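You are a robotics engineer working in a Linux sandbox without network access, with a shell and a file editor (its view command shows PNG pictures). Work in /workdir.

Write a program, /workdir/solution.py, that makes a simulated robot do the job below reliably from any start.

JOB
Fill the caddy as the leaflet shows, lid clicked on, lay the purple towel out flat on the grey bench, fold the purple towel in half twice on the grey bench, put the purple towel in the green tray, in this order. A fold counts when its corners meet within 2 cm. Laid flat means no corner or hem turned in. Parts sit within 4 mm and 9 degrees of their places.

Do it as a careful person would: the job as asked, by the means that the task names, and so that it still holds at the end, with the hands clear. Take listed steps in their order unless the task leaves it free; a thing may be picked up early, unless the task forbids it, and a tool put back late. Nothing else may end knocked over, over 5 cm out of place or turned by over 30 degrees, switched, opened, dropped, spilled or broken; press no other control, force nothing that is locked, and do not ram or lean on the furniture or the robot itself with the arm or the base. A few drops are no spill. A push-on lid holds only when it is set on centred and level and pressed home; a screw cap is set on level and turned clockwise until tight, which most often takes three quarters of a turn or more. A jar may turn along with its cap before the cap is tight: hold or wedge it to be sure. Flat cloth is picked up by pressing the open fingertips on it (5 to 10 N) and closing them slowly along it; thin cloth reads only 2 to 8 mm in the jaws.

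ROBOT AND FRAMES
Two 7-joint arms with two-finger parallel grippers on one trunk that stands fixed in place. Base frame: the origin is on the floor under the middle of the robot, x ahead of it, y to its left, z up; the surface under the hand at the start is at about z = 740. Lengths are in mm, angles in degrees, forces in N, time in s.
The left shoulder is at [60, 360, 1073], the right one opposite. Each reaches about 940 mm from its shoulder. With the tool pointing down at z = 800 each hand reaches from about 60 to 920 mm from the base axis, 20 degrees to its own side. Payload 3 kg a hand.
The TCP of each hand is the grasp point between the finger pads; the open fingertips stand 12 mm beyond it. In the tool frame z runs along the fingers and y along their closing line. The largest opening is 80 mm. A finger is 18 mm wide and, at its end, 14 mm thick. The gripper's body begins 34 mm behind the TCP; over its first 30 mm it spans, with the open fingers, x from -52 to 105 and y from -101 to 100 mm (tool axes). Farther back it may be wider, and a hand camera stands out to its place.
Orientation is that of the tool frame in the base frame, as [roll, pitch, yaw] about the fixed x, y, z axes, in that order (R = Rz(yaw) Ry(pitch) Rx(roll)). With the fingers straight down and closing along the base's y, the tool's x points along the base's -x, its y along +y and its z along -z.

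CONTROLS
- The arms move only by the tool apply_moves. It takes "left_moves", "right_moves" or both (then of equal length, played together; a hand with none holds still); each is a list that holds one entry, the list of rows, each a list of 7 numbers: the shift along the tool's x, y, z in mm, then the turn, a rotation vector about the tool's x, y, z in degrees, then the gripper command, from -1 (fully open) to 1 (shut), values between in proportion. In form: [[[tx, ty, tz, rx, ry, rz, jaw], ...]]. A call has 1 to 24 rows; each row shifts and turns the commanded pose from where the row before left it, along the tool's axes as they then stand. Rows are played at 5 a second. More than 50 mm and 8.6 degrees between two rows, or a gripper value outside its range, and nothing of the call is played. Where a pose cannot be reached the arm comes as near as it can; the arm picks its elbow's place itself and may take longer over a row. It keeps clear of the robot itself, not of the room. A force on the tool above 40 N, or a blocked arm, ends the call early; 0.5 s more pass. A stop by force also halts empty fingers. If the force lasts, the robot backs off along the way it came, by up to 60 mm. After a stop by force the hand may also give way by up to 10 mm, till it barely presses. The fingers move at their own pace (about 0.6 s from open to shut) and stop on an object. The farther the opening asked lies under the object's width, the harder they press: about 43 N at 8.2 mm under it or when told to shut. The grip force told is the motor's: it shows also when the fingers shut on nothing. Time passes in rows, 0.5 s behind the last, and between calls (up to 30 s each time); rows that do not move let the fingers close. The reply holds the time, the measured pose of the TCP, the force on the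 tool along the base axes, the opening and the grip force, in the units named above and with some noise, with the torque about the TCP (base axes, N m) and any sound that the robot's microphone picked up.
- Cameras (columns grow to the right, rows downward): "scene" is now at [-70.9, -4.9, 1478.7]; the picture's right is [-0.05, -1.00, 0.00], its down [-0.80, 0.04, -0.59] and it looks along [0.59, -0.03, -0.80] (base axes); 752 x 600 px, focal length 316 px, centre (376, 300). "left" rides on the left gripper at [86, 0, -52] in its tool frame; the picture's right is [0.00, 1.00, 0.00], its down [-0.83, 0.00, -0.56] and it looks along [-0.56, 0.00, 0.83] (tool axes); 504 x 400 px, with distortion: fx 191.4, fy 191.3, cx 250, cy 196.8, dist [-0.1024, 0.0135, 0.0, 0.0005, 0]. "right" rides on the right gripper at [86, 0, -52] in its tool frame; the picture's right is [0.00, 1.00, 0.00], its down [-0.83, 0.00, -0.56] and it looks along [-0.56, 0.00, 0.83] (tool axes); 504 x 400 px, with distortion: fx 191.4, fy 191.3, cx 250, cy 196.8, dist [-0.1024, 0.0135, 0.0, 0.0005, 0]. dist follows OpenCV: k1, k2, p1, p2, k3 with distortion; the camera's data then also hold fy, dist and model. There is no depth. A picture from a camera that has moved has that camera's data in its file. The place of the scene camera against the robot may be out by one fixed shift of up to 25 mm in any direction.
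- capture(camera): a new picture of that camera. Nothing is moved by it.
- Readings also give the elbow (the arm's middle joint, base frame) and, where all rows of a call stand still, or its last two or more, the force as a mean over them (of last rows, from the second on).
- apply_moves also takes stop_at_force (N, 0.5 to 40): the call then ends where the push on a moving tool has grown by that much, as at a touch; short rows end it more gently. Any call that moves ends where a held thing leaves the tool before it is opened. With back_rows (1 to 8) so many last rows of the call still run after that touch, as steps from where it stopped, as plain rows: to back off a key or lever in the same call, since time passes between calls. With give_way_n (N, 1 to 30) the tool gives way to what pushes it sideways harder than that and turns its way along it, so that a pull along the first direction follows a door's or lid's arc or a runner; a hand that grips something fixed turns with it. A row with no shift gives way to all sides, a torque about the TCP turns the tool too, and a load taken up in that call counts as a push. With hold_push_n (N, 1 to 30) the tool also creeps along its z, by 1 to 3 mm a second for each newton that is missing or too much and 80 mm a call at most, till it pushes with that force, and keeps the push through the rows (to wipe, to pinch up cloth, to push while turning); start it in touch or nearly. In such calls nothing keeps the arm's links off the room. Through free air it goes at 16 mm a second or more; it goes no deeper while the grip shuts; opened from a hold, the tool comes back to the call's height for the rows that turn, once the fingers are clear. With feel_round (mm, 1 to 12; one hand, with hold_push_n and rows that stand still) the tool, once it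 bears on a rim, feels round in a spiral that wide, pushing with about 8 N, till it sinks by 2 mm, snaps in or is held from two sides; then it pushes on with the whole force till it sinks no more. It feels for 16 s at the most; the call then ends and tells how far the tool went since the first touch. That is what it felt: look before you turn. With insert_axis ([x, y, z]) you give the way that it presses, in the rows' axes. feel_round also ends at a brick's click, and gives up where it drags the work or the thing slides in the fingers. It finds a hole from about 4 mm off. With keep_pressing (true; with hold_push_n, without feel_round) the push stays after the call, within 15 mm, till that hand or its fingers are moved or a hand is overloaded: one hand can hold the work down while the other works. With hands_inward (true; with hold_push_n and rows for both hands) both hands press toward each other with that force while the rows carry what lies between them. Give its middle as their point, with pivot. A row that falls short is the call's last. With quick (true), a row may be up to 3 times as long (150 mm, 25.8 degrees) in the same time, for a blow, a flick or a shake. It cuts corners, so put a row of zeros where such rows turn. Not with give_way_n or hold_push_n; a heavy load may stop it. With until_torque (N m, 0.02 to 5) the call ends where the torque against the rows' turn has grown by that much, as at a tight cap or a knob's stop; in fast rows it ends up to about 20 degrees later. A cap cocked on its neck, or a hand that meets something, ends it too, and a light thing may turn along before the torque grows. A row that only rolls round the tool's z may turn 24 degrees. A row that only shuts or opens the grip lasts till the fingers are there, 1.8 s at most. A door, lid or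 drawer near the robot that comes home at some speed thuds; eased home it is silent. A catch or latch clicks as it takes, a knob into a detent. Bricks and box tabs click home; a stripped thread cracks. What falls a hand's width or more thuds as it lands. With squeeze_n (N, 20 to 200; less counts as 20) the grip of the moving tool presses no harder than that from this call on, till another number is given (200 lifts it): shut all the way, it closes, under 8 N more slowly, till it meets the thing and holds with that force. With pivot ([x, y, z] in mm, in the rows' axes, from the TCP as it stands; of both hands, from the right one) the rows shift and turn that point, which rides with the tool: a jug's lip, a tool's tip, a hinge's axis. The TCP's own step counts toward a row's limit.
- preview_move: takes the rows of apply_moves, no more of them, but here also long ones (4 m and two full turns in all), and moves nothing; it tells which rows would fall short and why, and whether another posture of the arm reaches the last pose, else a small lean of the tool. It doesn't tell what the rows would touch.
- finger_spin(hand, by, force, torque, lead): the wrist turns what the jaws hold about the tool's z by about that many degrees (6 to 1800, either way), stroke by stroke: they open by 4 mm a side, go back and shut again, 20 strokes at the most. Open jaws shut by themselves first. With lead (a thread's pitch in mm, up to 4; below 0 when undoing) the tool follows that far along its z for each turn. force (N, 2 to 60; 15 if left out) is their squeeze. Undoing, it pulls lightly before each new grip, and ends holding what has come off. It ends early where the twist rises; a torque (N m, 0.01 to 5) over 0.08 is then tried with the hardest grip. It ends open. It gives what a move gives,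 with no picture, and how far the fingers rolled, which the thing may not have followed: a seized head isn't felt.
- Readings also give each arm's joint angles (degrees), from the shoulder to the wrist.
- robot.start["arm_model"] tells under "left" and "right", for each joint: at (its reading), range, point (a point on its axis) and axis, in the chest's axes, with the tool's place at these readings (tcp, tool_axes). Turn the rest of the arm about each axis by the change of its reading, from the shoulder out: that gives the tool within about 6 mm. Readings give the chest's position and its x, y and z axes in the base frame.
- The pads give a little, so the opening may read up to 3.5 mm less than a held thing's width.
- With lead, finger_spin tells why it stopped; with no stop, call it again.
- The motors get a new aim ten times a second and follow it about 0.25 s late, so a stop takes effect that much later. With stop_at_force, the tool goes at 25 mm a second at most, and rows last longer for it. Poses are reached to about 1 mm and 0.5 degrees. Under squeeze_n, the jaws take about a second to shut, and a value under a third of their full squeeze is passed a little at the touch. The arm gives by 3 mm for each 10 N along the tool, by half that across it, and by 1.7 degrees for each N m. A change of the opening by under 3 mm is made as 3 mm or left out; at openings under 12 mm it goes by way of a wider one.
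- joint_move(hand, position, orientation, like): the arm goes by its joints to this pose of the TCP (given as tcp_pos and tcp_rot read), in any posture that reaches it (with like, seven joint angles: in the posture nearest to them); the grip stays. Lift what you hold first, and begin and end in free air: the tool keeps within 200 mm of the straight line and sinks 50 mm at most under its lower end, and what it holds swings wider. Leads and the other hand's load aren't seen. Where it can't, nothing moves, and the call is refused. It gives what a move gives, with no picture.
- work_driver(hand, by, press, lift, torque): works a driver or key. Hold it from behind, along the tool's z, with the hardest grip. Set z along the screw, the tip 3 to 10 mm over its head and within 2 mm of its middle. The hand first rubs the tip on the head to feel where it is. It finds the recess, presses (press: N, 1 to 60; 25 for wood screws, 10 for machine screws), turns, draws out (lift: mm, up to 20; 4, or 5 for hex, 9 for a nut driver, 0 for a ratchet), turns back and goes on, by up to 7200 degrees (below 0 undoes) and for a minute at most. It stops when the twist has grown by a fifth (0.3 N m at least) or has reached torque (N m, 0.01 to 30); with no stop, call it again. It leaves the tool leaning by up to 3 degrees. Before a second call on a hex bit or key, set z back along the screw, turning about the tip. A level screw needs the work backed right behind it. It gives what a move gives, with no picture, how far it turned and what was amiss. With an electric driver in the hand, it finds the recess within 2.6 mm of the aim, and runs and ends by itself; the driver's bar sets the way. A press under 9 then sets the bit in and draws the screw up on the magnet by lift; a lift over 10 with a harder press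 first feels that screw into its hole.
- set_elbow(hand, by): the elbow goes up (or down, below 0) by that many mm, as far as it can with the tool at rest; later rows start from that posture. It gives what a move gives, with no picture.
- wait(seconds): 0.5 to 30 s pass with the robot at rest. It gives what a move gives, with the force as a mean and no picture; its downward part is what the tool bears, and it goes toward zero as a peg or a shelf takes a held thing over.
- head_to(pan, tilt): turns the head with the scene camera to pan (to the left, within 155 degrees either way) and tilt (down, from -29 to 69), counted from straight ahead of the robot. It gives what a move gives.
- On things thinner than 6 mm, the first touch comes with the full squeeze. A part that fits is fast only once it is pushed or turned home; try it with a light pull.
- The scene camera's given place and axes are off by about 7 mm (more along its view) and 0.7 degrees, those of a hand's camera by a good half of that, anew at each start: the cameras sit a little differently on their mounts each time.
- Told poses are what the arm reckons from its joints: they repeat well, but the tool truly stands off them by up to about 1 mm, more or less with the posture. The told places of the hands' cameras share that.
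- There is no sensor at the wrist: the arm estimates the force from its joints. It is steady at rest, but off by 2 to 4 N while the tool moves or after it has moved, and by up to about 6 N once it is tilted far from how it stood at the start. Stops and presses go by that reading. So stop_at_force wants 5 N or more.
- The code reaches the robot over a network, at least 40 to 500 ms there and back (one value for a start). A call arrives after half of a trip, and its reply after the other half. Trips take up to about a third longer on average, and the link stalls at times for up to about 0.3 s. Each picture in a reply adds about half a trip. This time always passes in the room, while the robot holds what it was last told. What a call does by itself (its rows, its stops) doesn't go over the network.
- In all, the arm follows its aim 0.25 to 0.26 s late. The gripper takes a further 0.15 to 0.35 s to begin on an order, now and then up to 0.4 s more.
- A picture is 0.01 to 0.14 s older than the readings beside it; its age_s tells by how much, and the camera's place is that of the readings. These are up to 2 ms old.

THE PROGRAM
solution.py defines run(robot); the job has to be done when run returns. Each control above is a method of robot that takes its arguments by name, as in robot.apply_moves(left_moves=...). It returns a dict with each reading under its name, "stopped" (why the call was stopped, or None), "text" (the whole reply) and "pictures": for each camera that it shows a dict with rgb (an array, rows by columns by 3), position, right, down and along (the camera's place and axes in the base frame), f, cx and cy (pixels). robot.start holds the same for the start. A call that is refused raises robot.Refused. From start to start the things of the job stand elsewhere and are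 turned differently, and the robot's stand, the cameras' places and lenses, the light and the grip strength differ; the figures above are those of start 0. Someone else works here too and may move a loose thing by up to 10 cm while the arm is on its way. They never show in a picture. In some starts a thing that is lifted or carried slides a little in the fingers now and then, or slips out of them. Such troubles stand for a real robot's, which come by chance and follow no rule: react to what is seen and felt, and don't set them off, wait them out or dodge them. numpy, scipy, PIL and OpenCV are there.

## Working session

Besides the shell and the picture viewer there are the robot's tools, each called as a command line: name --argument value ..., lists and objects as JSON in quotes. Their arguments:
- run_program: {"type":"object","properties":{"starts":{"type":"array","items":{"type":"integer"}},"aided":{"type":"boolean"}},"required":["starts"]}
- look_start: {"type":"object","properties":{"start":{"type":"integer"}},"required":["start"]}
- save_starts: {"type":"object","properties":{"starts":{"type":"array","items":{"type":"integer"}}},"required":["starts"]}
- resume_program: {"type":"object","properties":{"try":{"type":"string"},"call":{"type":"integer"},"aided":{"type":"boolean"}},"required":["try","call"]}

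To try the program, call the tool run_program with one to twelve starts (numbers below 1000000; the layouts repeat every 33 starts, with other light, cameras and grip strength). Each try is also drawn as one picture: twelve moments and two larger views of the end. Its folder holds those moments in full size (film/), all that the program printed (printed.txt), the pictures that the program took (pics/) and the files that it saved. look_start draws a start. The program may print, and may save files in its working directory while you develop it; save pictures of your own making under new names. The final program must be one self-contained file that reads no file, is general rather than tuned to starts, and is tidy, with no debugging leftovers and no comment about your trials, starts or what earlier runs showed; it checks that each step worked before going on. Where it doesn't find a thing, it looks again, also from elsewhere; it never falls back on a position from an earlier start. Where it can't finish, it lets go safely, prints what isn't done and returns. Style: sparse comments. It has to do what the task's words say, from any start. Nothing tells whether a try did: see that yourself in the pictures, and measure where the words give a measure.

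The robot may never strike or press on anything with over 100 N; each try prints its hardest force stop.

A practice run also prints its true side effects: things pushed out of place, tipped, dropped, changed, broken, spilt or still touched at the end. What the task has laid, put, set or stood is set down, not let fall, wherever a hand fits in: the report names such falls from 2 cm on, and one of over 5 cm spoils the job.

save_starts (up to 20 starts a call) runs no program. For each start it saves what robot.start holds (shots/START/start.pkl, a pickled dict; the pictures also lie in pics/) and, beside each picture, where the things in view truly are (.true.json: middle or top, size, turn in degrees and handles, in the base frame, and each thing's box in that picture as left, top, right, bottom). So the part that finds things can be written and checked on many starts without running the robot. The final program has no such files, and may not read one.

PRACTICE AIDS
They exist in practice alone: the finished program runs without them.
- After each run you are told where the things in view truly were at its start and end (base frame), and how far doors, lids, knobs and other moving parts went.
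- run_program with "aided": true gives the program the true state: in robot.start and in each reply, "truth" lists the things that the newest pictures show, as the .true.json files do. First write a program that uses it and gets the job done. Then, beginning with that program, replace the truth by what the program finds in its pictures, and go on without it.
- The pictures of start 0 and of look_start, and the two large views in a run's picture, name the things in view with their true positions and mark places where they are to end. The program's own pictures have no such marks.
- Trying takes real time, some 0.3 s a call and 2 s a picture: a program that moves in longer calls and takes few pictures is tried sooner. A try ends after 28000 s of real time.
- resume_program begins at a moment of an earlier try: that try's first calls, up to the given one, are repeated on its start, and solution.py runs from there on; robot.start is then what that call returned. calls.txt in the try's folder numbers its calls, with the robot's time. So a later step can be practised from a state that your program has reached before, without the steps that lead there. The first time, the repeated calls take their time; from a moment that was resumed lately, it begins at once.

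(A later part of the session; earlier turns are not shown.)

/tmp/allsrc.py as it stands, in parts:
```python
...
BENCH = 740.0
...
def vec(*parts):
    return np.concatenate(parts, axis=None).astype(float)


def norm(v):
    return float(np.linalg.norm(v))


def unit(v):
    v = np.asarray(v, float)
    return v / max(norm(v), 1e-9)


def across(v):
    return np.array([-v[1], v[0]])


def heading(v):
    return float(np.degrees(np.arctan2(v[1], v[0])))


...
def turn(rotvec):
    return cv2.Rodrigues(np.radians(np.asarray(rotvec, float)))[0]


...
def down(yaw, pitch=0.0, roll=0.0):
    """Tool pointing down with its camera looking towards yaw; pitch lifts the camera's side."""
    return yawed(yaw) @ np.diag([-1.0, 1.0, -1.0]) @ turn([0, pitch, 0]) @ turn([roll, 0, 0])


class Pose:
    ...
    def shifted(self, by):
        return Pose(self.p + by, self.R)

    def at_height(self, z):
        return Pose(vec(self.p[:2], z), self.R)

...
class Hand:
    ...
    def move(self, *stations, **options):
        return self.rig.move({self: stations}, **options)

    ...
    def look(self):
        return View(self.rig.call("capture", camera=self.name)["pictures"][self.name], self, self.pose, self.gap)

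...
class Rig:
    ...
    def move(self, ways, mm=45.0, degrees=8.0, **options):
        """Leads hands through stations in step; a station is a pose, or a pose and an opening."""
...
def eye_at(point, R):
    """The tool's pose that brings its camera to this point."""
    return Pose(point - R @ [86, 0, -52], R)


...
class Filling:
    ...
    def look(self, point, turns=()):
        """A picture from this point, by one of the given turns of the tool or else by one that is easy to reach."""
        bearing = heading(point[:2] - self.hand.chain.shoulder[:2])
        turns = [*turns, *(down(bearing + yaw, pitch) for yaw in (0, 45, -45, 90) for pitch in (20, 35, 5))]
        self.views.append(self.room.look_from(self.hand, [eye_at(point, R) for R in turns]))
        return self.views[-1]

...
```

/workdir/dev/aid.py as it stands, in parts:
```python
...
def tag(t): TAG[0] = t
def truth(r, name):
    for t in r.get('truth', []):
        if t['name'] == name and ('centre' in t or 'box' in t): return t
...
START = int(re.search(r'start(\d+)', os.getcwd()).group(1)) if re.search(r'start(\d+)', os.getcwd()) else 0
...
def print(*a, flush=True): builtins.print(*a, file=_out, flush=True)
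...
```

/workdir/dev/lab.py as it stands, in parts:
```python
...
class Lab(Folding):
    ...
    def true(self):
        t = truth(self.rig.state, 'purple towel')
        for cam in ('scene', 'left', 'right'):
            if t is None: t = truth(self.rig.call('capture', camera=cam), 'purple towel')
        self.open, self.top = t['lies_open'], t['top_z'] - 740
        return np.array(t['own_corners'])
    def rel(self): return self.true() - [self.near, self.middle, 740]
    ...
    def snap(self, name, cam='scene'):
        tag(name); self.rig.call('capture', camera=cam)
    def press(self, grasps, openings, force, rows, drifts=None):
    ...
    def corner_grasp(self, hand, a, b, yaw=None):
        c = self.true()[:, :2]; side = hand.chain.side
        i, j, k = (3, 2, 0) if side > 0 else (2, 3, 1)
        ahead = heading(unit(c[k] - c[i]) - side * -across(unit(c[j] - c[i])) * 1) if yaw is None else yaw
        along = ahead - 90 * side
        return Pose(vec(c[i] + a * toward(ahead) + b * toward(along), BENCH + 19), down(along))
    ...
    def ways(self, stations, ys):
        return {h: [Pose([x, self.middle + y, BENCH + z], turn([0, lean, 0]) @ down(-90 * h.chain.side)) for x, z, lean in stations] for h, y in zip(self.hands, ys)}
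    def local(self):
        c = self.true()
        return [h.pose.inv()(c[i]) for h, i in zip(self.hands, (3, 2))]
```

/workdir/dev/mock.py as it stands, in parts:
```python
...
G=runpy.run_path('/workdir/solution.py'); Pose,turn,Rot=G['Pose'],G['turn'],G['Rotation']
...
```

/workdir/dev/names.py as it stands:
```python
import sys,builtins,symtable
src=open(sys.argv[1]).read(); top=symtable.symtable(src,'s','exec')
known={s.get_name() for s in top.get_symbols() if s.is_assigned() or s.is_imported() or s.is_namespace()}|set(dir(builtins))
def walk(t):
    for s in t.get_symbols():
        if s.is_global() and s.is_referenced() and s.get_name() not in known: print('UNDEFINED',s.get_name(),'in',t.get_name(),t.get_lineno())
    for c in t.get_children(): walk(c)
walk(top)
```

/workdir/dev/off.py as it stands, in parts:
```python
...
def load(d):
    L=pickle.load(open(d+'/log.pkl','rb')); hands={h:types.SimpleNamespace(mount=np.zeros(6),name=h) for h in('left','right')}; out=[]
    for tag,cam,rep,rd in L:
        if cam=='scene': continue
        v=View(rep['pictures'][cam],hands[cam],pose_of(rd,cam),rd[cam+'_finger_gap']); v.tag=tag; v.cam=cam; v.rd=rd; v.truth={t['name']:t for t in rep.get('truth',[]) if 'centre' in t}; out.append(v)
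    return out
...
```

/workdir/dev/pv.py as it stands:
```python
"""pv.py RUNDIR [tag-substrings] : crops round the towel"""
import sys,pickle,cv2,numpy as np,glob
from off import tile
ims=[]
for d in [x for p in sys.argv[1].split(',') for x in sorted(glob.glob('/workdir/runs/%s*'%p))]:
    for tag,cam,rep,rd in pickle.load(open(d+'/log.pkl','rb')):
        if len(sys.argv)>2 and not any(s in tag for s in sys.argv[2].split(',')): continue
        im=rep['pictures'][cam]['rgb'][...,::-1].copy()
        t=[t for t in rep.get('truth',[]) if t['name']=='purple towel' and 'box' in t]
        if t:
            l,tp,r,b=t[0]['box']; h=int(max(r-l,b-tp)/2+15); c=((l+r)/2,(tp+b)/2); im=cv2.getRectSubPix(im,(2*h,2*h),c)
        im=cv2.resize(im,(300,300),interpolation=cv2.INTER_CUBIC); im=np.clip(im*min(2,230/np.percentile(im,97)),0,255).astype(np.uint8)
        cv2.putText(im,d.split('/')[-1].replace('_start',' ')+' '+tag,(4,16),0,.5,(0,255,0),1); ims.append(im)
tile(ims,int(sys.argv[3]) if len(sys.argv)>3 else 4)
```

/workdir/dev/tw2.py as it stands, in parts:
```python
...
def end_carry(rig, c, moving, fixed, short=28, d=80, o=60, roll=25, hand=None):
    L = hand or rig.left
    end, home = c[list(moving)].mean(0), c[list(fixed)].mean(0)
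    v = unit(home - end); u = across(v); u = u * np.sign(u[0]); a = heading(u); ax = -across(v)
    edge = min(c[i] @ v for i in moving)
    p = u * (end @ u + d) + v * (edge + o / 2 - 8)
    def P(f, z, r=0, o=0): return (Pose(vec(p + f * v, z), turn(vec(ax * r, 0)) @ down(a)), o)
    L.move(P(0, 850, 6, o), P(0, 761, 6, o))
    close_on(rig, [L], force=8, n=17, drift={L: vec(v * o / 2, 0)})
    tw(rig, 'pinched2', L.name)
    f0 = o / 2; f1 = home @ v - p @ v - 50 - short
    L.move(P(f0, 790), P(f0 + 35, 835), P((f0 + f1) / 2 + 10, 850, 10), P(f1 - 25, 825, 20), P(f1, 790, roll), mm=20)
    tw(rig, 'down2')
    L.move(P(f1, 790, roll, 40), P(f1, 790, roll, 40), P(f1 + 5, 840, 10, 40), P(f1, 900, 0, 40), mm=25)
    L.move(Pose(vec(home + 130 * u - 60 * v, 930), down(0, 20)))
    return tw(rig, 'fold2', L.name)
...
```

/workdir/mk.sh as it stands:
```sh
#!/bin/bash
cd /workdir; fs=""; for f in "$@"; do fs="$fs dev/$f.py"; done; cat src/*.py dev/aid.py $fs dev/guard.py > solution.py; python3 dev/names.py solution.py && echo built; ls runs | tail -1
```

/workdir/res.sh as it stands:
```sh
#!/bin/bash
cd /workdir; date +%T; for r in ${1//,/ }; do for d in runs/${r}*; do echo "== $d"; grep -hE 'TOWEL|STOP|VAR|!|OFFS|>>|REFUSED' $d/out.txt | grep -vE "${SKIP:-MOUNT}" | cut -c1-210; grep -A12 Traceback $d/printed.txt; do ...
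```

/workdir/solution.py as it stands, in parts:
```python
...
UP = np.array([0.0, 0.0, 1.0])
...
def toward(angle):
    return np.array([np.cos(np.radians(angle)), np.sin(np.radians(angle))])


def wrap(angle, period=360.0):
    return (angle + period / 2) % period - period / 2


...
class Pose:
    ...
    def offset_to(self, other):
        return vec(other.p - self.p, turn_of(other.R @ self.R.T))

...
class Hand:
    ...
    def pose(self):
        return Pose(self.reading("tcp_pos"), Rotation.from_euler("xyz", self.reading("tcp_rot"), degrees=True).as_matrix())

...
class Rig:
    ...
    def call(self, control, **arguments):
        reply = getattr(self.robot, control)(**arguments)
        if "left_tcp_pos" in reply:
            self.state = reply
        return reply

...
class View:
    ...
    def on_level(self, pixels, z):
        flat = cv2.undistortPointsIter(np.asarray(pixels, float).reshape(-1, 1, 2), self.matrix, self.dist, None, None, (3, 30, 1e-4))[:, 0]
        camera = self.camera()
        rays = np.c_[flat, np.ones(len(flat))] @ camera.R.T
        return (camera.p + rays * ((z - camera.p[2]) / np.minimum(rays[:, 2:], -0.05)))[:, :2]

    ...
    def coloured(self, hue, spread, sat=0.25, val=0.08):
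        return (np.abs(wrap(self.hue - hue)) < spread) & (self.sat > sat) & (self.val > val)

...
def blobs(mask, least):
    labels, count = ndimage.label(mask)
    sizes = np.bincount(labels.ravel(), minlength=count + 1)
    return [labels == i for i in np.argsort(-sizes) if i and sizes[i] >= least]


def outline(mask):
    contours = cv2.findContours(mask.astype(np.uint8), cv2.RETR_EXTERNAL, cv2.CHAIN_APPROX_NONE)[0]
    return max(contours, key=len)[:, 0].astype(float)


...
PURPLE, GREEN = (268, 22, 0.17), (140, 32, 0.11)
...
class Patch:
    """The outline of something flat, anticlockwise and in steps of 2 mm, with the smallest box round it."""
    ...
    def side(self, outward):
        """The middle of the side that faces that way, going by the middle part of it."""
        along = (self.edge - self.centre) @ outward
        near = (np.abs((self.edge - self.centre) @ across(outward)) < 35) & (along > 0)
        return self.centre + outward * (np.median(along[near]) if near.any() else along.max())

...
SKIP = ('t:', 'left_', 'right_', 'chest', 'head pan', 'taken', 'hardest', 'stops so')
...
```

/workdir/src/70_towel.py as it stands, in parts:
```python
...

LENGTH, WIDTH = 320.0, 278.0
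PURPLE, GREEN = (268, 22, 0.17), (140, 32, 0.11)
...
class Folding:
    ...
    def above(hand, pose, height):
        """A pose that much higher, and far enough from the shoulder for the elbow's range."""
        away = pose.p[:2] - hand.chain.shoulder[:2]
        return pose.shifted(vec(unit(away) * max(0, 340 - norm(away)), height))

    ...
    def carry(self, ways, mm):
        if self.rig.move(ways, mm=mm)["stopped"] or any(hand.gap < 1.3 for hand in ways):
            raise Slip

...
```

View /workdir/start0/pics/000_scene.png

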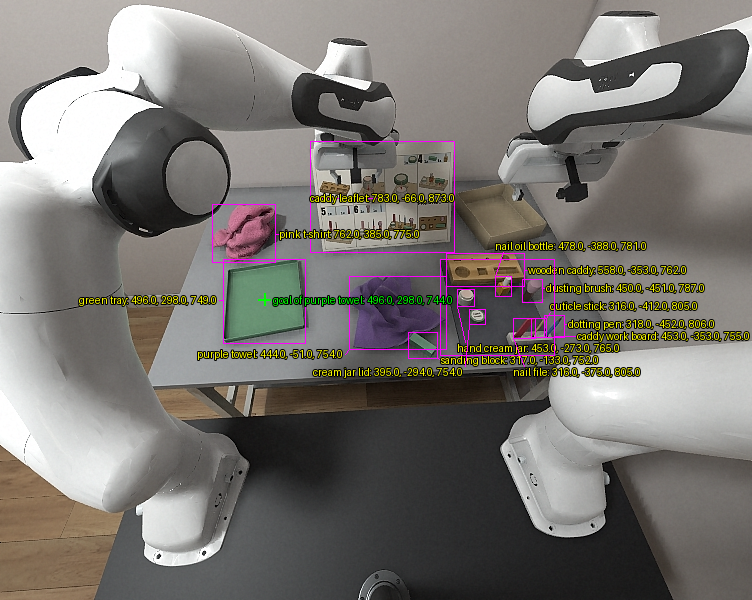

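```bash
cd /workdir; for d in runs/036*; do echo "== $d"; grep -hE 'GAPS|>> (SEE|FAIL)' $d/out.txt | head -4 | cut -c1-190; done; python3 - <<'E'
import json,glob,numpy as np
for s in range(33):
    try: T={t['name']:t for c in ('scene','left','right') for t in json.load(open('/workdir/shots/%d/pics/000_%s.true.json'%(s,c)))['things']}
    except Exception as e: print(s,e); continue
    g=lambda n,k='centre': np.round(T[n][k]).astype(int).tolist() if n in T and k in T[n] else None
    print(s,'caddy',g('wooden caddy'),'leaf',g('caddy leaflet'),T.get('caddy leaflet',{}).get('yaw'),'tray',g('green tray'),T.get('green tray',{}).get('yaw'),'towel',g('purple towel'))
print(T['caddy leaflet'])
E
```

```text
== runs/036_start1
>> SEE #19 [237,248] y26 b52 a0.50 0.48 42.0
GAPS spread pinch [4.3, 4.3]
>> SEE #36 [336,278] y1 b12 a1.01 | FLAT [[323,142,3],[320,-136,5],[-4,-142,3],[-14,122,3]] near 288 1.0 11.0
GAPS fold_across pinch [4.0, 4.3]
== runs/036_start10
>> SEE #19 [237,248] y26 b52 a0.50 0.48 42.0
>> FAIL spread pinch Slip() [0.0, 3.9]
>> FAIL spread Slip() [0.0, 3.9]
>> SEE #37 [227,251] y16 b39 a0.49 0.48 42.0
== runs/036_start13
>> SEE #19 [237,248] y27 b52 a0.50 0.48 42.0
GAPS spread pinch [3.6, 4.2]
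>> SEE #36 [335,278] y1 b15 a0.99 | FLAT [[329,140,4],[321,-137,4],[18,-126,28],[-7,123,3]] near 287 0.97 34.0
>> FAIL fold_across pinch Slip() [39.7, 40.1]
== runs/036_start17
>> SEE #19 [237,247] y27 b53 a0.49 0.48 42.0
GAPS spread pinch [4.2, 4.2]
>> SEE #36 [337,278] y2 b33 a1.00 | FLAT [[312,147,5],[315,-130,3],[-13,-140,3],[8,131,3]] near 296 0.98 25.0
GAPS spread pinch [7.0, 5.0]
== runs/036_start19
>> SEE #19 [237,249] y26 b52 a0.50 0.48 42.0
GAPS spread pinch [2.2, 4.0]
>> SEE #37 [335,279] y-2 b9 a1.03 | FLAT [[330,141,4],[321,-135,6],[-11,-118,3],[-1,148,3]] near 291 1.0 9.0
GAPS fold_across pinch [2.2, 4.0]
== runs/036_start2
>> SEE #19 [237,248] y26 b52 a0.50 0.48 42.0
>> FAIL spread pinch Slip() [0.0, 8.3]
>> FAIL spread Slip() [0.0, 8.3]
>> SEE #36 [235,263] y15 b41 a0.53 0.51 42.0
== runs/036_start20
>> SEE #19 [237,249] y26 b52 a0.50 0.48 42.0
GAPS spread pinch [2.7, 4.1]
>> FAIL spread Slip() [0.0, 4.1]
>> SEE #40 [400,181] y41 b109 a0.54 0.53 43.0
== runs/036_start22
>> SEE #19 [237,249] y26 b52 a0.50 0.48 42.0
GAPS spread pinch [2.6, 4.2]
>> FAIL spread Slip() [0.0, 4.0]
>> SEE #38 [403,171] y16 b104 a0.54 0.51 43.0
== runs/036_start24
>> SEE #19 [237,248] y26 b52 a0.50 0.48 42.0
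>> FAIL spread pinch Slip() [0.0, 4.2]
>> FAIL spread Slip() [0.0, 4.2]
>> SEE #36 [230,260] y17 b40 a0.51 0.5 42.0
== runs/036_start31
>> SEE #19 [238,249] y26 b52 a0.50 0.48 42.0
GAPS spread pinch [2.9, 4.1]
>> FAIL spread Slip() [0.0, 4.1]
>> SEE #38 [390,152] y26 b65 a0.46 0.45 40.0
== runs/036_start32
>> SEE #19 [237,249] y26 b52 a0.50 0.48 42.0
GAPS spread pinch [2.3, 4.0]
>> SEE #37 [337,278] y-2 b8 a1.03 | FLAT [[330,138,4],[320,-139,6],[-11,-126,3],[0,144,3]] near 290 1.0 7.0
GAPS spread pinch [2.5, 4.2]
== runs/036_start5
>> SEE #19 [237,249] y26 b53 a0.50 0.48 42.0
>> FAIL spread pinch Slip() [0.0, 4.4]
>> FAIL spread Slip() [0.0, 4.4]
>> SEE #36 [235,260] y17 b43 a0.53 0.52 42.0
0 caddy [558, -353, 762] leaf [783, -66, 873] -87.0 tray [496, 298, 749] -81.0 towel [444, -51, 754]
1 caddy [558, -253, 762] leaf [795, 15, 873] -105.0 tray [421, 373, 749] -103.0 towel [444, 48, 754]
2 caddy [558, -253, 762] leaf [792, 26, 873] -79.0 tray [485, 397, 749] -112.0 towel [444, 48, 754]
3 caddy [558, -353, 762] leaf [749, 5, 873] -98.0 tray [424, 226, 749] -107.0 towel [444, -52, 754]
4 caddy [558, -253, 762] leaf [802, -56, 873] -94.0 tray [474, 350, 749] -80.0 towel [444, 48, 754]
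5 caddy [558, -253, 762] leaf [792, 103, 873] -97.0 tray [420, 343, 749] -85.0 towel [444, 48, 754]
6 caddy [558, -253, 762] leaf [787, 70, 873] -100.0 tray [423, 317, 749] -112.0 towel [444, 48, 754]
7 caddy [558, -253, 762] leaf [748, 114, 873] -93.0 tray [437, 381, 749] -121.0 towel [444, 48, 754]
8 caddy [558, -253, 762] leaf [786, -32, 873] -100.0 tray [471, 369, 749] -93.0 towel [444, 48, 754]
9 caddy [558, -353, 762] leaf [787, -46, 873] -82.0 tray [400, 242, 749] -95.0 towel [444, -52, 754]
10 caddy [558, -253, 762] leaf [796, -27, 873] -106.0 tray [469, 380, 749] -99.0 towel [444, 48, 754]
11 caddy [608, -303, 762] leaf [840, -57, 873] -100.0 tray [521, 267, 749] -101.0 towel [494, -2, 754]
12 caddy [558, -253, 762] leaf [809, -23, 873] -74.0 tray [477, 391, 749] -110.0 towel [444, 48, 754]
13 caddy [558, -253, 762] leaf [769, -17, 873] -84.0 tray [441, 337, 749] -73.0 towel [444, 48, 754]
14 caddy [558, -253, 762] leaf [819, -49, 873] -86.0 tray [488, 324, 749] -72.0 towel [444, 48, 754]
15 caddy [558, -303, 762] leaf [750, -82, 873] -88.0 tray [445, 301, 749] -89.0 towel [444, -2, 754]
16 caddy [558, -253, 762] leaf [800, 59, 873] -109.0 tray None -75.0 towel [444, 48, 754]
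17 caddy [558, -253, 762] leaf [816, -7, 873] -75.0 tray [476, 382, 749] -108.0 towel [444, 48, 754]
18 caddy [558, -253, 762] leaf [796, -7, 873] -89.0 tray [469, 335, 749] -71.0 towel [444, 48, 754]
19 caddy [558, -353, 762] leaf [809, -100, 873] -87.0 tray [470, 255, 749] -112.0 towel [444, -52, 754]
20 caddy [558, -253, 762] leaf [820, -39, 873] -96.0 tray [455, 329, 749] -58.0 towel [444, 48, 754]
21 caddy [558, -253, 762] leaf [773, -46, 873] -89.0 tray [454, 364, 749] -115.0 towel [444, 48, 754]
22 caddy [558, -353, 762] leaf [747, 23, 873] -74.0 tray [416, 258, 749] -88.0 towel [444, -52, 754]
23 caddy [558, -253, 762] leaf [798, -7, 873] -78.0 tray [498, 395, 749] -85.0 towel [444, 48, 754]
24 caddy [558, -253, 762] leaf [773, 101, 873] -87.0 tray [428, 390, 749] -92.0 towel [444, 48, 754]
25 caddy [558, -253, 762] leaf [789, 51, 873] -103.0 tray [456, 356, 749] -101.0 towel [444, 48, 754]
26 caddy [558, -253, 762] leaf [803, 60, 873] -81.0 tray None -81.0 towel [444, 48, 754]
27 caddy [558, -353, 762] leaf [783, -108, 873] -93.0 tray [430, 278, 749] -89.0 towel [444, -52, 754]
28 caddy [558, -253, 762] leaf [766, 55, 873] -83.0 tray [433, 378, 749] -73.0 towel [444, 48, 754]
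29 caddy [558, -303, 762] leaf None None tray [525, 277, 749] -92.0 towel [444, -2, 754]
30 caddy [558, -353, 762] leaf [757, -130, 873] -93.0 tray [523, 235, 749] -88.0 towel [444, -52, 754]
31 caddy [558, -253, 762] leaf [748, 117, 873] -77.0 tray [442, 332, 749] -102.0 towel [444, 48, 754]
32 caddy [558, -403, 762] leaf [820, -145, 873] -91.0 tray [491, 198, 749] -78.0 towel [444, -102, 754]
{'name': 'caddy leaflet', 'centre': [820.0, -145.0, 873.0], 'size': [420.0, 193.0, 265.0], 'yaw': -91.0, 'tilt': 0, 'foot_top_z': [740.0, 1005.0], 'box': [271, 220, 451, 341]}
```

```bash
cd /workdir; sed -i 's/^LENGTH, WIDTH = 320.0, 278.0/LENGTH, WIDTH = 335.0, 278.0/' src/70_towel.py
cat >> dev/lab.py <<'E'
def ii(a): return str(np.round(a).astype(int).tolist()).replace(' ', '')
def report(F, what):
    c = F.rel(); d = c[:, :2] - c[1, :2]
    if what.startswith('strip'): s = 'right %s left %s w %.0f/%.0f' % (ii(d[2]), ii(d[3] - d[0]), norm(d[0]), norm(d[3] - d[2]))
    elif what.startswith('pack'): s = 'B%s C%s D%s spread %.0f' % (ii(d[2]), ii(d[3]), ii(d[0]), max(norm(p - q) for p in d for q in d))
    else: s = ii(c)
    print('>> #%d %s' % (F.rig.n, what), s, 'A', ii(c[1, :2]), 'z', ii(c[[1, 2, 3, 0], 2]), 'open', F.open, 'top', F.top, 'gaps', [h.gap for h in F.hands])
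    return c
def look_at(F, hand, name, centre, height=260):
    tag(name); hand.move(hand.aim.at_height(max(hand.aim.p[2], 860)), eye_at(vec(centre, 740 + height), down(hand.yaw, 15))); hand.look()
def lab_spread(F, la=17, ra=20):
    rig = F.rig
    g = {rig.left: F.corner_grasp(rig.left, la, 20, -3), rig.right: F.corner_grasp(rig.right, ra, 19, 42)}
    for h in F.hands: h.move(h.aim.at_height(950))
    rig.move({h: [g[h].at_height(950)] for h in F.hands})
    F.press(g, {h: 40 for h in F.hands}, 7, 12); print('>> first', la, ra, [h.gap for h in F.hands], ii(F.local()))
    ys = [119, -120]; end = F.near + 42
    F.carry(F.ways([(end + 130, 355, 0), (end + 322, 355, 0)], ys), 32)
    F.carry(F.ways([(end + 305, 310, 0), (end + 250, 287, 0), (end, 45, 20)], ys), 20)
    rig.move({h: [(h.aim, 60)] * 3 for h in F.hands})
    rig.move(F.ways([(F.near + 35, 32, 12), (F.near - 10, 24, 8)], ys), mm=15)
    rig.move({h: [F.above(h, h.aim, 80)] for h in F.hands}, mm=25)
    return report(F, 'flat')
E
cat > dev/m1.py <<'E'
VARS = {1: dict(la=17, ra=20, e1=0, o1=40, lean=25, e2=0, o2=60, tray='hang'),
        5: dict(la=14, ra=16, e1=0, o1=50, lean=0, e2=0, o2=75, tray='low'),
        10: dict(la=20, ra=23, e1=4, o1=40, lean=25, e2=4, o2=50, tray='low')}
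def run(robot):
    V = VARS[START % 33]; print('>> VAR', V)
    F = Lab(robot); rig = F.rig; L, R = F.hands
    lab_spread(F, V['la'], V['ra'])
    c = F.true()[:, :2]; g = {}
    for h, (i, j) in zip(F.hands, ((3, 0), (2, 1))):
        along = unit(c[j] - c[i]); p = (c[i] + c[j]) / 2 + V['e1'] * along - h.chain.side * 20 * across(along)
        g[h] = Pose(vec(p, BENCH + 19), down(heading(along) - 90 * h.chain.side))
    F.press(g, {h: V['o1'] for h in F.hands}, 7, 12); report(F, 'pinched')
    ys = [g[h].p[1] - F.middle for h in F.hands]; x = F.near + 85
    F.carry(F.ways([(F.near + 165, 190, 0), (x, 190, 0)], ys), 20); report(F, 'strip hanging'); F.snap('hang1')
    F.carry(F.ways([(x + 15, 168, 0), (x + 60, 138, 0), (x + 175, 32, V['lean'])], ys), 15); report(F, 'strip held')
    rig.move({h: [(h.aim, 30)] * 3 + [h.aim.shifted(vec(15, 0, 25)), h.aim.shifted(vec(15, 0, 90))] for h in F.hands}, mm=15)
    report(F, 'strip')
    R.move(Pose([430, -340, 1000], down(0)))
    c = F.true()[:, :2]; t = truth(rig.state, 'purple towel'); hem = c.mean(0); way = unit(c[0] + c[3] - c[1] - c[2]); ahead = -across(way)
    L.move(L.aim.at_height(900), Pose(vec(hem + 80 * ahead, 900), down(heading(ahead)))); look_at(F, L, 'strip', hem + 80 * ahead)
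    g = Pose(vec(hem + 80 * ahead + V['e2'] * way, BENCH + 24), down(heading(ahead)))
    F.press({L: g}, {L: V['o2']}, 8, 15); report(F, 'pinched2')
    def at(on, z, lean=0): return Pose(vec(g.p[:2] + on * way, BENCH + z), turn(vec(lean * across(way), 0)) @ g.R)
    F.carry({L: [at(0, 160), at(-70, 160)]}, 20); report(F, 'pack hanging'); F.snap('hang2'); F.snap('hang2', 'right')
    F.carry({L: [at(-58, 135), at(-20, 110), at(70, 36, V['lean'])]}, 15); report(F, 'pack held')
    L.move(*[(L.aim, 40)] * 3, L.aim.shifted(vec(15 * way, 25)), L.aim.shifted(vec(15 * way, 90)), mm=15); report(F, 'pack')
    look_at(F, L, 'pack', g.p[:2], 220)
E
./mk.sh lab m1 && python3 dev/mock.py 1 | tail -5
```

```text
built
038_start68
>> #35 pinched2 [[167,14,3],[264,-74,6],[97,-155,3],[32,100,3]] A [264,-74] z [6,3,3,3] open 0.48 top 42.0 gaps [4.0, 30.0]
>> #36 pack hanging B[-167,-81] C[-232,174] D[-97,88] spread 290 A [264,-74] z [6,3,3,3] open 0.48 top 42.0 gaps [4.0, 30.0]
>> #39 pack held B[-167,-81] C[-232,174] D[-97,88] spread 290 A [264,-74] z [6,3,3,3] open 0.48 top 42.0 gaps [4.0, 30.0]
>> #40 pack B[-167,-81] C[-232,174] D[-97,88] spread 290 A [264,-74] z [6,3,3,3] open 0.48 top 42.0 gaps [40.0, 30.0]
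```

run_program --starts '[1,5,10]' --aided true

```text
start 1: the program ran to its end; ended at 96 s after 42 calls; force stops 0; side effects: none; picture: runs/039_start1/film.png
truly, at the start (base frame, mm): hand cream jar middle [460.0, -186.0, 765.0], turned -140.0 degrees; nail oil bottle middle [390.0, -272.0, 781.0], turned 7.0 degrees; sanding block middle [296.0, -214.0, 760.0], turned -22.0 degrees; nail file middle [316.0, -275.0, 805.0], turned -90.0 degrees; cuticle stick middle [317.0, -312.0, 805.0], turned -90.0 degrees; dotting pen middle [318.0, -352.0, 806.0], turned -90.0 degrees; dusting brush middle [474.0, -287.0, 787.0], turned 163.0 degrees; cream jar lid middle [388.0, -213.0, 754.0], turned -90.0 degrees; purple towel middle [444.0, 48.0, 754.0], its own corners [[460.0, 60.0, 743.0], [557.0, -28.0, 746.0], [390.0, -109.0, 743.0], [325.0, 146.0, 743.0]], 48% lying open; grey bench top [648.0, 52.0, 740.0], turned -90.0 degrees; green tray top [421.0, 373.0, 744.0], turned -103.0 degrees; wooden caddy middle [558.0, -253.0, 762.0], turned -90.0 degrees; caddy work board middle [453.0, -253.0, 755.0], turned -90.0 degrees; caddy leaflet middle [795.0, 15.0, 873.0], turned -105.0 degrees; green tray middle [421.0, 373.0, 749.0], turned -103.0 degrees; laundry bin middle [801.0, -373.0, 770.0], turned -70.0 degrees
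truly, at the end (base frame, mm): hand cream jar middle [460.0, -186.0, 765.0], turned -140.0 degrees; nail oil bottle middle [390.0, -272.0, 781.0], turned 7.0 degrees; sanding block middle [296.0, -214.0, 760.0], turned -22.0 degrees; nail file middle [316.0, -275.0, 805.0], turned -90.0 degrees; cuticle stick middle [317.0, -312.0, 805.0], turned -90.0 degrees; dotting pen middle [318.0, -352.0, 806.0], turned -90.0 degrees; dusting brush middle [474.0, -287.0, 787.0], turned 163.0 degrees; cream jar lid middle [388.0, -213.0, 754.0], turned -90.0 degrees; purple towel middle [481.0, 63.0, 756.0], its own corners [[413.0, 3.0, 747.0], [415.0, -16.0, 746.0], [397.0, -12.0, 747.0], [414.0, 10.0, 743.0]], 26% lying open; grey bench top [648.0, 52.0, 740.0], turned -90.0 degrees; green tray top [421.0, 373.0, 744.0], turned -103.0 degrees; caddy leaflet middle [795.0, 15.0, 873.0], turned -105.0 degrees; caddy work board middle [453.0, -253.0, 755.0], turned -90.0 degrees; wooden caddy middle [558.0, -253.0, 762.0], turned -90.0 degrees; green tray middle [421.0, 373.0, 749.0], turned -103.0 degrees; laundry bin middle [801.0, -373.0, 770.0], turned -70.0 degrees

start 5: the program ran to its end; ended at 99 s after 42 calls; force stops 0; side effects: none; picture: runs/039_start5/film.png
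truly, at the start (base frame, mm): hand cream jar middle [453.0, -173.0, 765.0], turned -90.0 degrees; nail oil bottle middle [475.0, -234.0, 781.0], turned 158.0 degrees; sanding block middle [436.0, -507.0, 752.0], turned 179.0 degrees; nail file middle [316.0, -275.0, 805.0], turned -90.0 degrees; cuticle stick middle [317.0, -312.0, 805.0], turned -90.0 degrees; dotting pen middle [318.0, -352.0, 806.0], turned -90.0 degrees; dusting brush middle [442.0, -357.0, 787.0], turned 81.0 degrees; cream jar lid middle [383.0, -178.0, 754.0], turned -103.0 degrees; purple towel middle [444.0, 48.0, 754.0], its own corners [[460.0, 60.0, 743.0], [557.0, -28.0, 746.0], [390.0, -109.0, 743.0], [325.0, 146.0, 743.0]], 48% lying open; grey bench top [648.0, 52.0, 740.0], turned -90.0 degrees; green tray top [420.0, 343.0, 744.0], turned -85.0 degrees; caddy leaflet middle [792.0, 103.0, 873.0], turned -97.0 degrees; wooden caddy middle [558.0, -253.0, 762.0], turned -90.0 degrees; green tray middle [420.0, 343.0, 749.0], turned -85.0 degrees; caddy work board middle [453.0, -253.0, 755.0], turned -90.0 degrees
truly, at the end (base frame, mm): hand cream jar middle [453.0, -173.0, 765.0], turned -90.0 degrees; nail oil bottle middle [475.0, -234.0, 781.0], turned 158.0 degrees; sanding block middle [436.0, -507.0, 752.0], turned 179.0 degrees; nail file middle [316.0, -275.0, 805.0], turned -90.0 degrees; cuticle stick middle [317.0, -312.0, 805.0], turned -90.0 degrees; dotting pen middle [318.0, -352.0, 806.0], turned -90.0 degrees; dusting brush middle [442.0, -357.0, 787.0], turned 81.0 degrees; cream jar lid middle [383.0, -178.0, 754.0], turned -103.0 degrees; purple towel middle [486.0, 82.0, 755.0], its own corners [[413.0, 20.0, 743.0], [414.0, 18.0, 748.0], [406.0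, 0.0, 744.0], [397.0, 57.0, 745.0]], 27% lying open; grey bench top [648.0, 52.0, 740.0], turned -90.0 degrees; green tray top [420.0, 343.0, 744.0], turned -85.0 degrees; caddy leaflet middle [792.0, 103.0, 873.0], turned -97.0 degrees; caddy work board middle [453.0, -253.0, 755.0], turned -90.0 degrees; wooden caddy middle [558.0, -253.0, 762.0], turned -90.0 degrees; green tray middle [420.0, 343.0, 749.0], turned -85.0 degrees

start 10: the program ran to its end; ended at 92 s after 42 calls; force stops 0; side effects: none; picture: runs/039_start10/film.png
truly, at the start (base frame, mm): hand cream jar middle [453.0, -173.0, 765.0], turned -90.0 degrees; nail oil bottle middle [477.0, -251.0, 781.0], turned 44.0 degrees; sanding block middle [292.0, -179.0, 760.0], turned 28.0 degrees; nail file middle [316.0, -275.0, 805.0], turned -90.0 degrees; cuticle stick middle [316.0, -312.0, 805.0], turned -90.0 degrees; dotting pen middle [318.0, -352.0, 806.0], turned -90.0 degrees; dusting brush middle [403.0, -303.0, 787.0], turned -35.0 degrees; cream jar lid middle [388.0, -213.0, 754.0], turned -90.0 degrees; purple towel middle [444.0, 48.0, 754.0], its own corners [[460.0, 60.0, 743.0], [557.0, -28.0, 746.0], [390.0, -109.0, 743.0], [326.0, 146.0, 743.0]], 48% lying open; grey bench top [648.0, 52.0, 740.0], turned -90.0 degrees; green tray top [469.0, 380.0, 744.0], turned -99.0 degrees; caddy leaflet middle [796.0, -27.0, 873.0], turned -106.0 degrees; wooden caddy middle [558.0, -253.0, 762.0], turned -90.0 degrees; caddy work board middle [453.0, -253.0, 755.0], turned -90.0 degrees; green tray middle [469.0, 380.0, 749.0], turned -99.0 degrees
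truly, at the end (base frame, mm): hand cream jar middle [453.0, -173.0, 765.0], turned -90.0 degrees; nail oil bottle middle [477.0, -251.0, 781.0], turned 44.0 degrees; sanding block middle [292.0, -179.0, 760.0], turned 28.0 degrees; nail file middle [316.0, -275.0, 805.0], turned -90.0 degrees; cuticle stick middle [316.0, -312.0, 805.0], turned -90.0 degrees; dotting pen middle [318.0, -352.0, 806.0], turned -90.0 degrees; dusting brush middle [403.0, -303.0, 787.0], turned -35.0 degrees; cream jar lid middle [388.0, -213.0, 754.0], turned -90.0 degrees; purple towel middle [481.0, 67.0, 753.0], its own corners [[411.0, 3.0, 743.0], [405.0, 3.0, 748.0], [394.0, -12.0, 747.0], [415.0, 58.0, 742.0]], 29% lying open; grey bench top [648.0, 52.0, 740.0], turned -90.0 degrees; green tray top [469.0, 380.0, 744.0], turned -99.0 degrees; caddy leaflet middle [796.0, -27.0, 873.0], turned -106.0 degrees; caddy work board middle [453.0, -253.0, 755.0], turned -90.0 degrees; wooden caddy middle [558.0, -253.0, 762.0], turned -90.0 degrees; green tray middle [469.0, 380.0, 749.0], turned -99.0 degrees
```

```bash
cd /workdir; ./res.sh 039 hang,strip,pack 6
```

```text
00:21:15
== runs/039_start1
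>> VAR {'la': 17, 'ra': 20, 'e1': 0, 'o1': 40, 'lean': 25, 'e2': 0, 'o2': 60, 'tray': 'hang'}
>> first 17 20 [4.3, 4.3] [[20,-2,13],[19,1,13]]
>> #16 flat [[332,139,6],[333,-138,4],[-3,-129,3],[-3,141,3]] A [333,-138] z [4,3,3,6] open 1.0 top 7.0 gaps [59.8, 59.8]
>> #22 pinched [[308,141,5],[311,-136,4],[20,-134,3],[19,141,3]] A [311,-136] z [4,3,3,5] open 0.9 top 46.0 gaps [4.0, 4.3]
>> #23 strip hanging right [-11,0] left [-6,1] w 276/277 A [79,-136] z [24,25,24,25] open 0.11 top 190.0 gaps [4.0, 4.3]
>> #25 strip held right [-13,1] left [-16,0] w 278/277 A [117,-138] z [3,4,3,3] open 0.51 top 33.0 gaps [4.0, 4.0]
>> #26 strip right [-13,1] left [-16,0] w 278/277 A [117,-138] z [3,3,3,3] open 0.51 top 35.0 gaps [30.2, 30.2]
>> #35 pinched2 [[128,124,3],[120,-120,3],[107,-119,3],[116,124,4]] A [120,-120] z [3,3,4,3] open 0.41 top 53.0 gaps [8.6, 30.2]
>> #36 pack hanging B[-19,-27] C[3,41] D[3,33] spread 71 A [125,-84] z [16,34,18,15] open 0.12 top 167.0 gaps [8.6, 30.2]
>> #39 pack held B[-18,4] C[-2,27] D[-2,19] spread 28 A [123,-62] z [7,7,3,7] open 0.26 top 50.0 gaps [8.3, 30.2]
>> #40 pack B[-18,4] C[-1,26] D[-2,19] spread 28 A [122,-62] z [6,7,3,7] open 0.26 top 43.0 gaps [40.3, 30.2]
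== runs/039_start10
>> VAR {'la': 20, 'ra': 23, 'e1': 4, 'o1': 40, 'lean': 25, 'e2': 4, 'o2': 50, 'tray': 'low'}
>> first 20 23 [3.4, 4.2] [[9,-15,27],[18,0,14]]
>> #16 flat [[337,123,4],[316,-153,6],[-17,-120,3],[1,143,3]] A [316,-153] z [6,3,3,4] open 1.0 top 7.0 gaps [60.2, 59.9]
>> #22 pinched [[302,136,4],[299,-142,6],[8,-127,3],[31,146,3]] A [299,-142] z [6,3,3,4] open 0.86 top 42.0 gaps [4.2, 4.2]
>> #23 strip hanging right [-30,-10] left [-12,-13] w 274/270 A [92,-129] z [22,24,26,42] open 0.13 top 186.0 gaps [4.2, 4.2]
>> #25 strip held right [-10,-7] left [-22,-12] w 279/274 A [112,-134] z [3,6,3,3] open 0.5 top 28.0 gaps [4.2, 4.2]
>> #26 strip right [-10,-7] left [-22,-12] w 279/274 A [112,-134] z [3,7,3,3] open 0.52 top 18.0 gaps [30.2, 30.2]
>> #35 pinched2 [[129,127,3],[114,-112,3],[103,-120,6],[110,114,3]] A [114,-112] z [3,6,3,3] open 0.44 top 50.0 gaps [7.6, 30.2]
>> #36 pack hanging B[-6,-35] C[-5,33] D[0,25] spread 68 A [125,-79] z [15,24,29,14] open 0.12 top 164.0 gaps [7.6, 30.2]
>> #39 pack held B[-11,-15] C[9,56] D[5,2] spread 74 A [113,-43] z [8,7,2,3] open 0.26 top 48.0 gaps [7.6, 30.2]
>> #40 pack B[-11,-15] C[10,55] D[6,0] spread 73 A [112,-43] z [8,7,2,3] open 0.29 top 39.0 gaps [40.6, 30.2]
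== runs/039_start5
>> VAR {'la': 14, 'ra': 16, 'e1': 0, 'o1': 50, 'lean': 0, 'e2': 0, 'o2': 75, 'tray': 'low'}
>> first 14 16 [4.4, 8.2] [[18,-2,13],[15,3,13]]
>> #16 flat [[332,139,4],[332,-138,5],[-6,-138,3],[-6,135,3]] A [332,-138] z [5,3,3,4] open 1.0 top 6.0 gaps [59.8, 59.8]
>> #22 pinched [[306,138,4],[306,-139,5],[17,-139,3],[17,139,3]] A [306,-139] z [5,3,3,4] open 0.9 top 47.0 gaps [4.4, 4.4]
>> #23 strip hanging right [-21,-3] left [-16,1] w 275/279 A [92,-137] z [24,24,24,24] open 0.08 top 192.0 gaps [4.4, 4.4]
>> #25 strip held right [-18,-1] left [-15,-1] w 279/279 A [127,-140] z [3,3,3,3] open 0.5 top 34.0 gaps [4.8, 4.4]
>> #26 strip right [-17,-1] left [-15,-1] w 279/279 A [126,-140] z [3,3,3,3] open 0.5 top 37.0 gaps [29.6, 30.3]
>> #35 pinched2 [[125,104,3],[127,-104,3],[109,-105,3],[109,103,3]] A [127,-104] z [3,3,3,3] open 0.36 top 64.0 gaps [11.2, 30.3]
>> #36 pack hanging B[-8,-27] C[-26,51] D[-12,26] spread 80 A [136,-97] z [35,41,41,34] open 0.12 top 179.0 gaps [11.2, 30.3]
>> #39 pack held B[-5,-19] C[-17,39] D[0,2] spread 59 A [121,-28] z [8,3,5,3] open 0.24 top 56.0 gaps [11.2, 30.3]
>> #40 pack B[-8,-18] C[-17,39] D[-1,2] spread 58 A [121,-28] z [8,4,5,3] open 0.27 top 48.0 gaps [40.1, 30.3]
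```

View /workdir/pics/a.png

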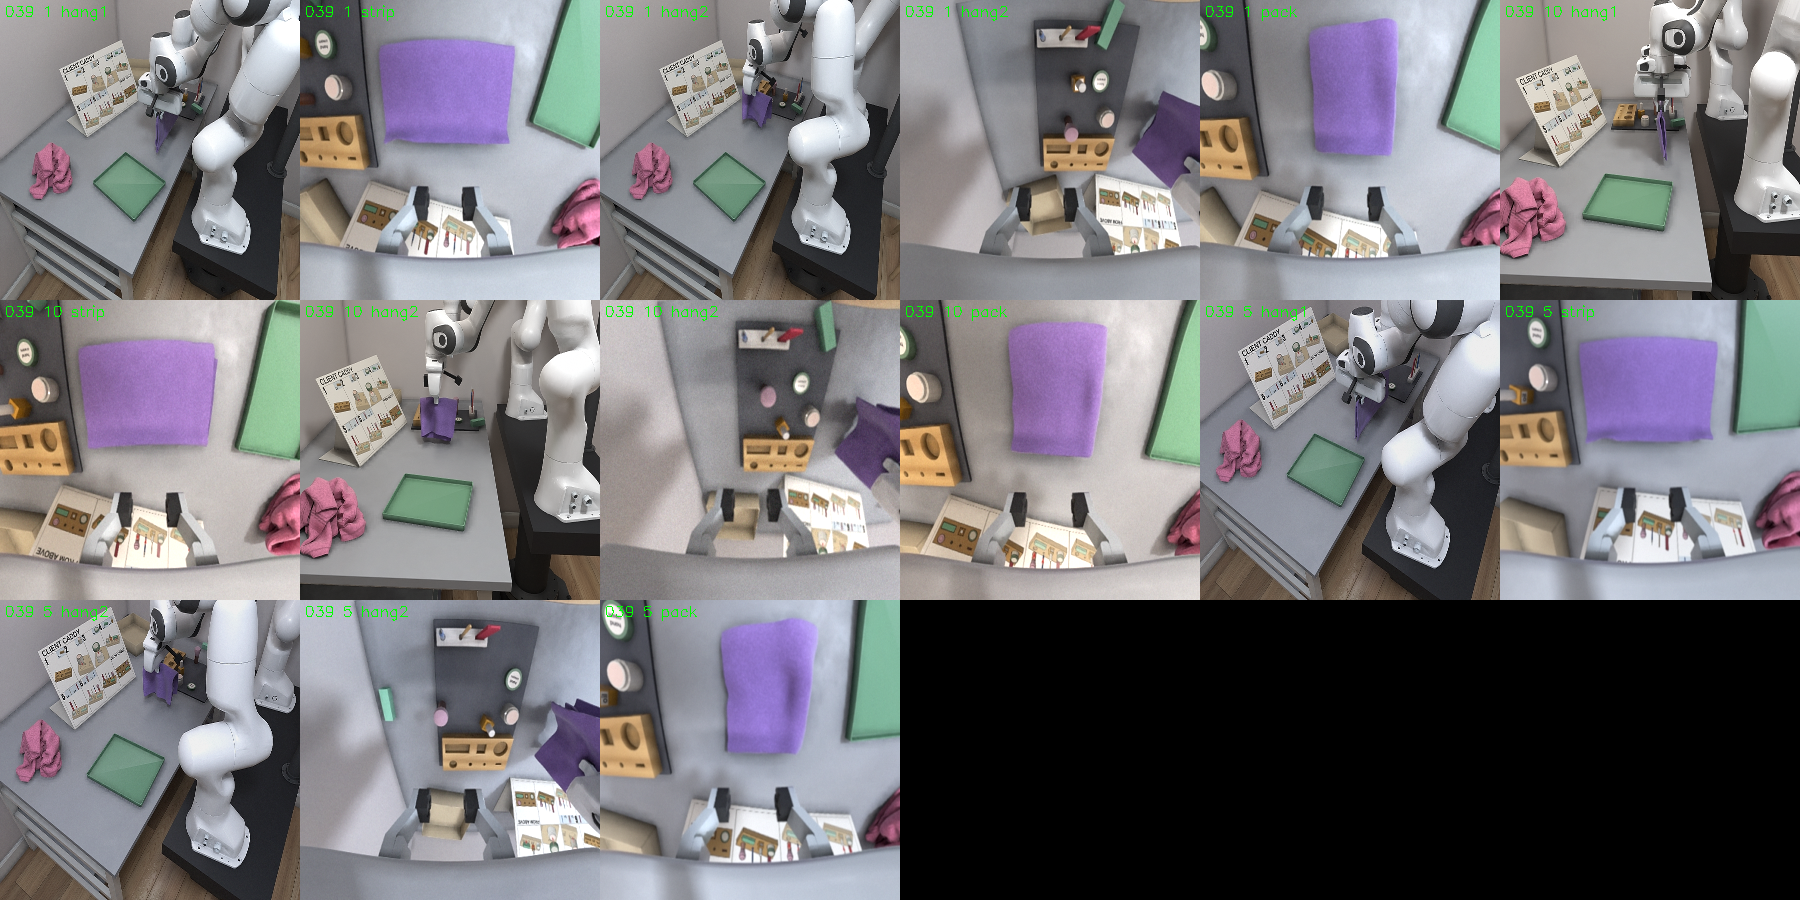

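```bash
cd /workdir; cat >> dev/lab.py <<'E'
def mid_pinch(F, pts, way, tilt, opening, z, force=7, rows=12):
    """pts: one point per hand; way: direction of the lay; the cameras look at each other"""
    g = {}
    for h, p, q in zip(F.hands, pts, pts[::-1]):
        face = across(way) * np.sign(across(way) @ (q - p))
        g[h] = Pose(vec(p, BENCH + z), down(heading(face), tilt))
    return g
def lay_ways(g, way, stations):
    return {h: [Pose(vec(p.p[:2] + on * way, BENCH + z), turn(vec(lean * across(way), 0)) @ p.R) for on, z, lean in stations] for h, p in g.items()}
E
cat > dev/m2.py <<'E'
VARS = {1: dict(e1=-7, o1=40, sw=27, e2=10, o2=60, tilt=8, tray=(70, 35, 35)),
        5: dict(e1=-8, o1=50, sw=24, e2=8, o2=50, tilt=12, tray=(50, 25, 25)),
        10: dict(e1=-5, o1=40, sw=30, e2=12, o2=60, tilt=5, tray=(60, 22, 0))}
def run(robot):
    V = VARS[START % 33]; print('>> VAR', V)
    F = Lab(robot); rig = F.rig; L, R = F.hands
    lab_spread(F, 16, 19)
    c = F.true()[:, :2]; way = unit(c[0] + c[1] - c[2] - c[3])
    g = mid_pinch(F, [(c[i] + c[j]) / 2 + V['e1'] * way - s * 20 * across(way) for i, j, s in ((3, 0, 1), (2, 1, -1))], way, 0, V['o1'], 19)
    F.press(g, {h: V['o1'] for h in F.hands}, 7, 12); report(F, 'pinched')
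    F.carry(lay_ways(g, way, [(0, 190, 0), (-90, 190, 0)]), 20); report(F, 'strip hanging')
    F.carry(lay_ways(g, way, [(-75, 168, 0), (-30, 140, 0), (85, 32, 25)]), 15); report(F, 'strip held')
    rig.move({h: [(h.aim, 30)] * 3 for h in F.hands})
    rig.move(lay_ways(g, way, [(95, V['sw'], 15), (135, V['sw'], 15), (140, 120, 0)]), mm=15)
    report(F, 'strip')
    c = F.true()[:, :2]; hem = c.mean(0); way = unit(c[0] + c[3] - c[1] - c[2]); ahead = -across(way)
    g = mid_pinch(F, [hem + on * ahead + V['e2'] * way for on in (20, 142)], way, -V['tilt'], V['o2'], 24)
    rig.move({h: [g[h].at_height(880).shifted(vec(h.chain.side * 150 * way, 0))] for h in F.hands})
    r = rig.move({h: [g[h].at_height(880)] for h in F.hands}); print('>> met', r['stopped'], [ii(h.pose.offset_to(h.aim)) for h in F.hands], [l for l in r['text'].split('\n') if l and not l.startswith(SKIP)]); F.snap('met')
    F.press(g, {h: V['o2'] for h in F.hands}, 8, 15); report(F, 'pinched2')
    for n, (a, b) in enumerate((((-65, 140), (-20, 112)), ((-65, 142), (-20, 135)), ((-65, 142), (-20, 125)))):
        F.carry(lay_ways(g, way, [(0, 165, 0), (-80, 165, 0)]), 20); report(F, 'pack hanging')
        F.carry(lay_ways(g, way, [(*a, 0), (*b, 0), (85, 38, 20)]), 15); report(F, 'pack held')
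    rig.move({h: [(h.aim, 40)] * 3 for h in F.hands})
    rig.move(lay_ways(g, way, [(95, V['sw'] + 10, 15), (135, V['sw'] + 10, 15), (140, 120, 0)]), mm=15); report(F, 'pack')
    R.move(R.aim.shifted([0, -250, 100])); R.move(Pose([430, -340, 1000], down(90)))
    c = F.true()[:, :2]; centre = c.mean(0) + 80 * ahead + 65 * way
    look_at(F, L, 'pack', centre, 220)
    v = L.look(); P = Patch(v.on_level(outline(blobs(v.coloured(*PURPLE), 1500)[0]), BENCH + 12)); print('>> size', P.size, P.yaw)
    T = next(t for t in F.rig.call('capture', camera='scene')['truth'] if t['name'] == 'green tray' and 'centre' in t); print('>> tray', T)
    o, inset, drift = V['tray']; way = P.axes[:, 1]
    grip = Pose(vec(P.side(way) - inset * way, BENCH + 36), down(P.yaw))
    F.press({L: grip}, {L: o}, 8, 15, {L: vec(-drift * way, 0)}); report(F, 'pack pinched')
    yaw = wrap(T['yaw'], 90); inward = toward(yaw + 90); tc = np.array(T['centre'][:2])
    F.carry({L: [L.aim.at_height(BENCH + 60)] + [Pose(vec(tc + on * inward, BENCH + z), down(yaw)) for on, z in ((-105, 60), (0, 60), (35, 42))]}, 18); report(F, 'pack dragged')
    L.move(*[(L.aim, 45)] * 3, L.aim.shifted(70 * UP), mm=20); report(F, 'pack in tray')
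    look_at(F, L, 'pack tray', tc, 240)
E
./mk.sh lab m2 && python3 dev/mock.py 1 | tail -5; python3 - <<'E'
import numpy as np,runpy,os
os.chdir('/tmp/001_start1'); G=runpy.run_path('/workdir/solution.py')
print(G['down'](0,8).round(2))
E
```

```text
built
039_start5
>> tray {'name': 'green tray', 'centre': [421.0, 373.0, 749.0], 'size': [210.0, 250.0, 18.0], 'yaw': -103.0, 'tilt': 0, 'foot_top_z': [740.0, 758.0], 'box': [233, 304, 415, 443]}
>> #54 pack pinched B[-167,-81] C[-232,174] D[-97,88] spread 290 A [264,-74] z [6,3,3,3] open 0.48 top 42.0 gaps [4.0, 40.0]
>> #55 pack dragged B[-167,-81] C[-232,174] D[-97,88] spread 290 A [264,-74] z [6,3,3,3] open 0.48 top 42.0 gaps [4.0, 40.0]
>> #56 pack in tray B[-167,-81] C[-232,174] D[-97,88] spread 290 A [264,-74] z [6,3,3,3] open 0.48 top 42.0 gaps [45.0, 40.0]

[[-0.99  0.   -0.14]
 [ 0.    1.    0.  ]
 [ 0.14  0.   -0.99]]
```

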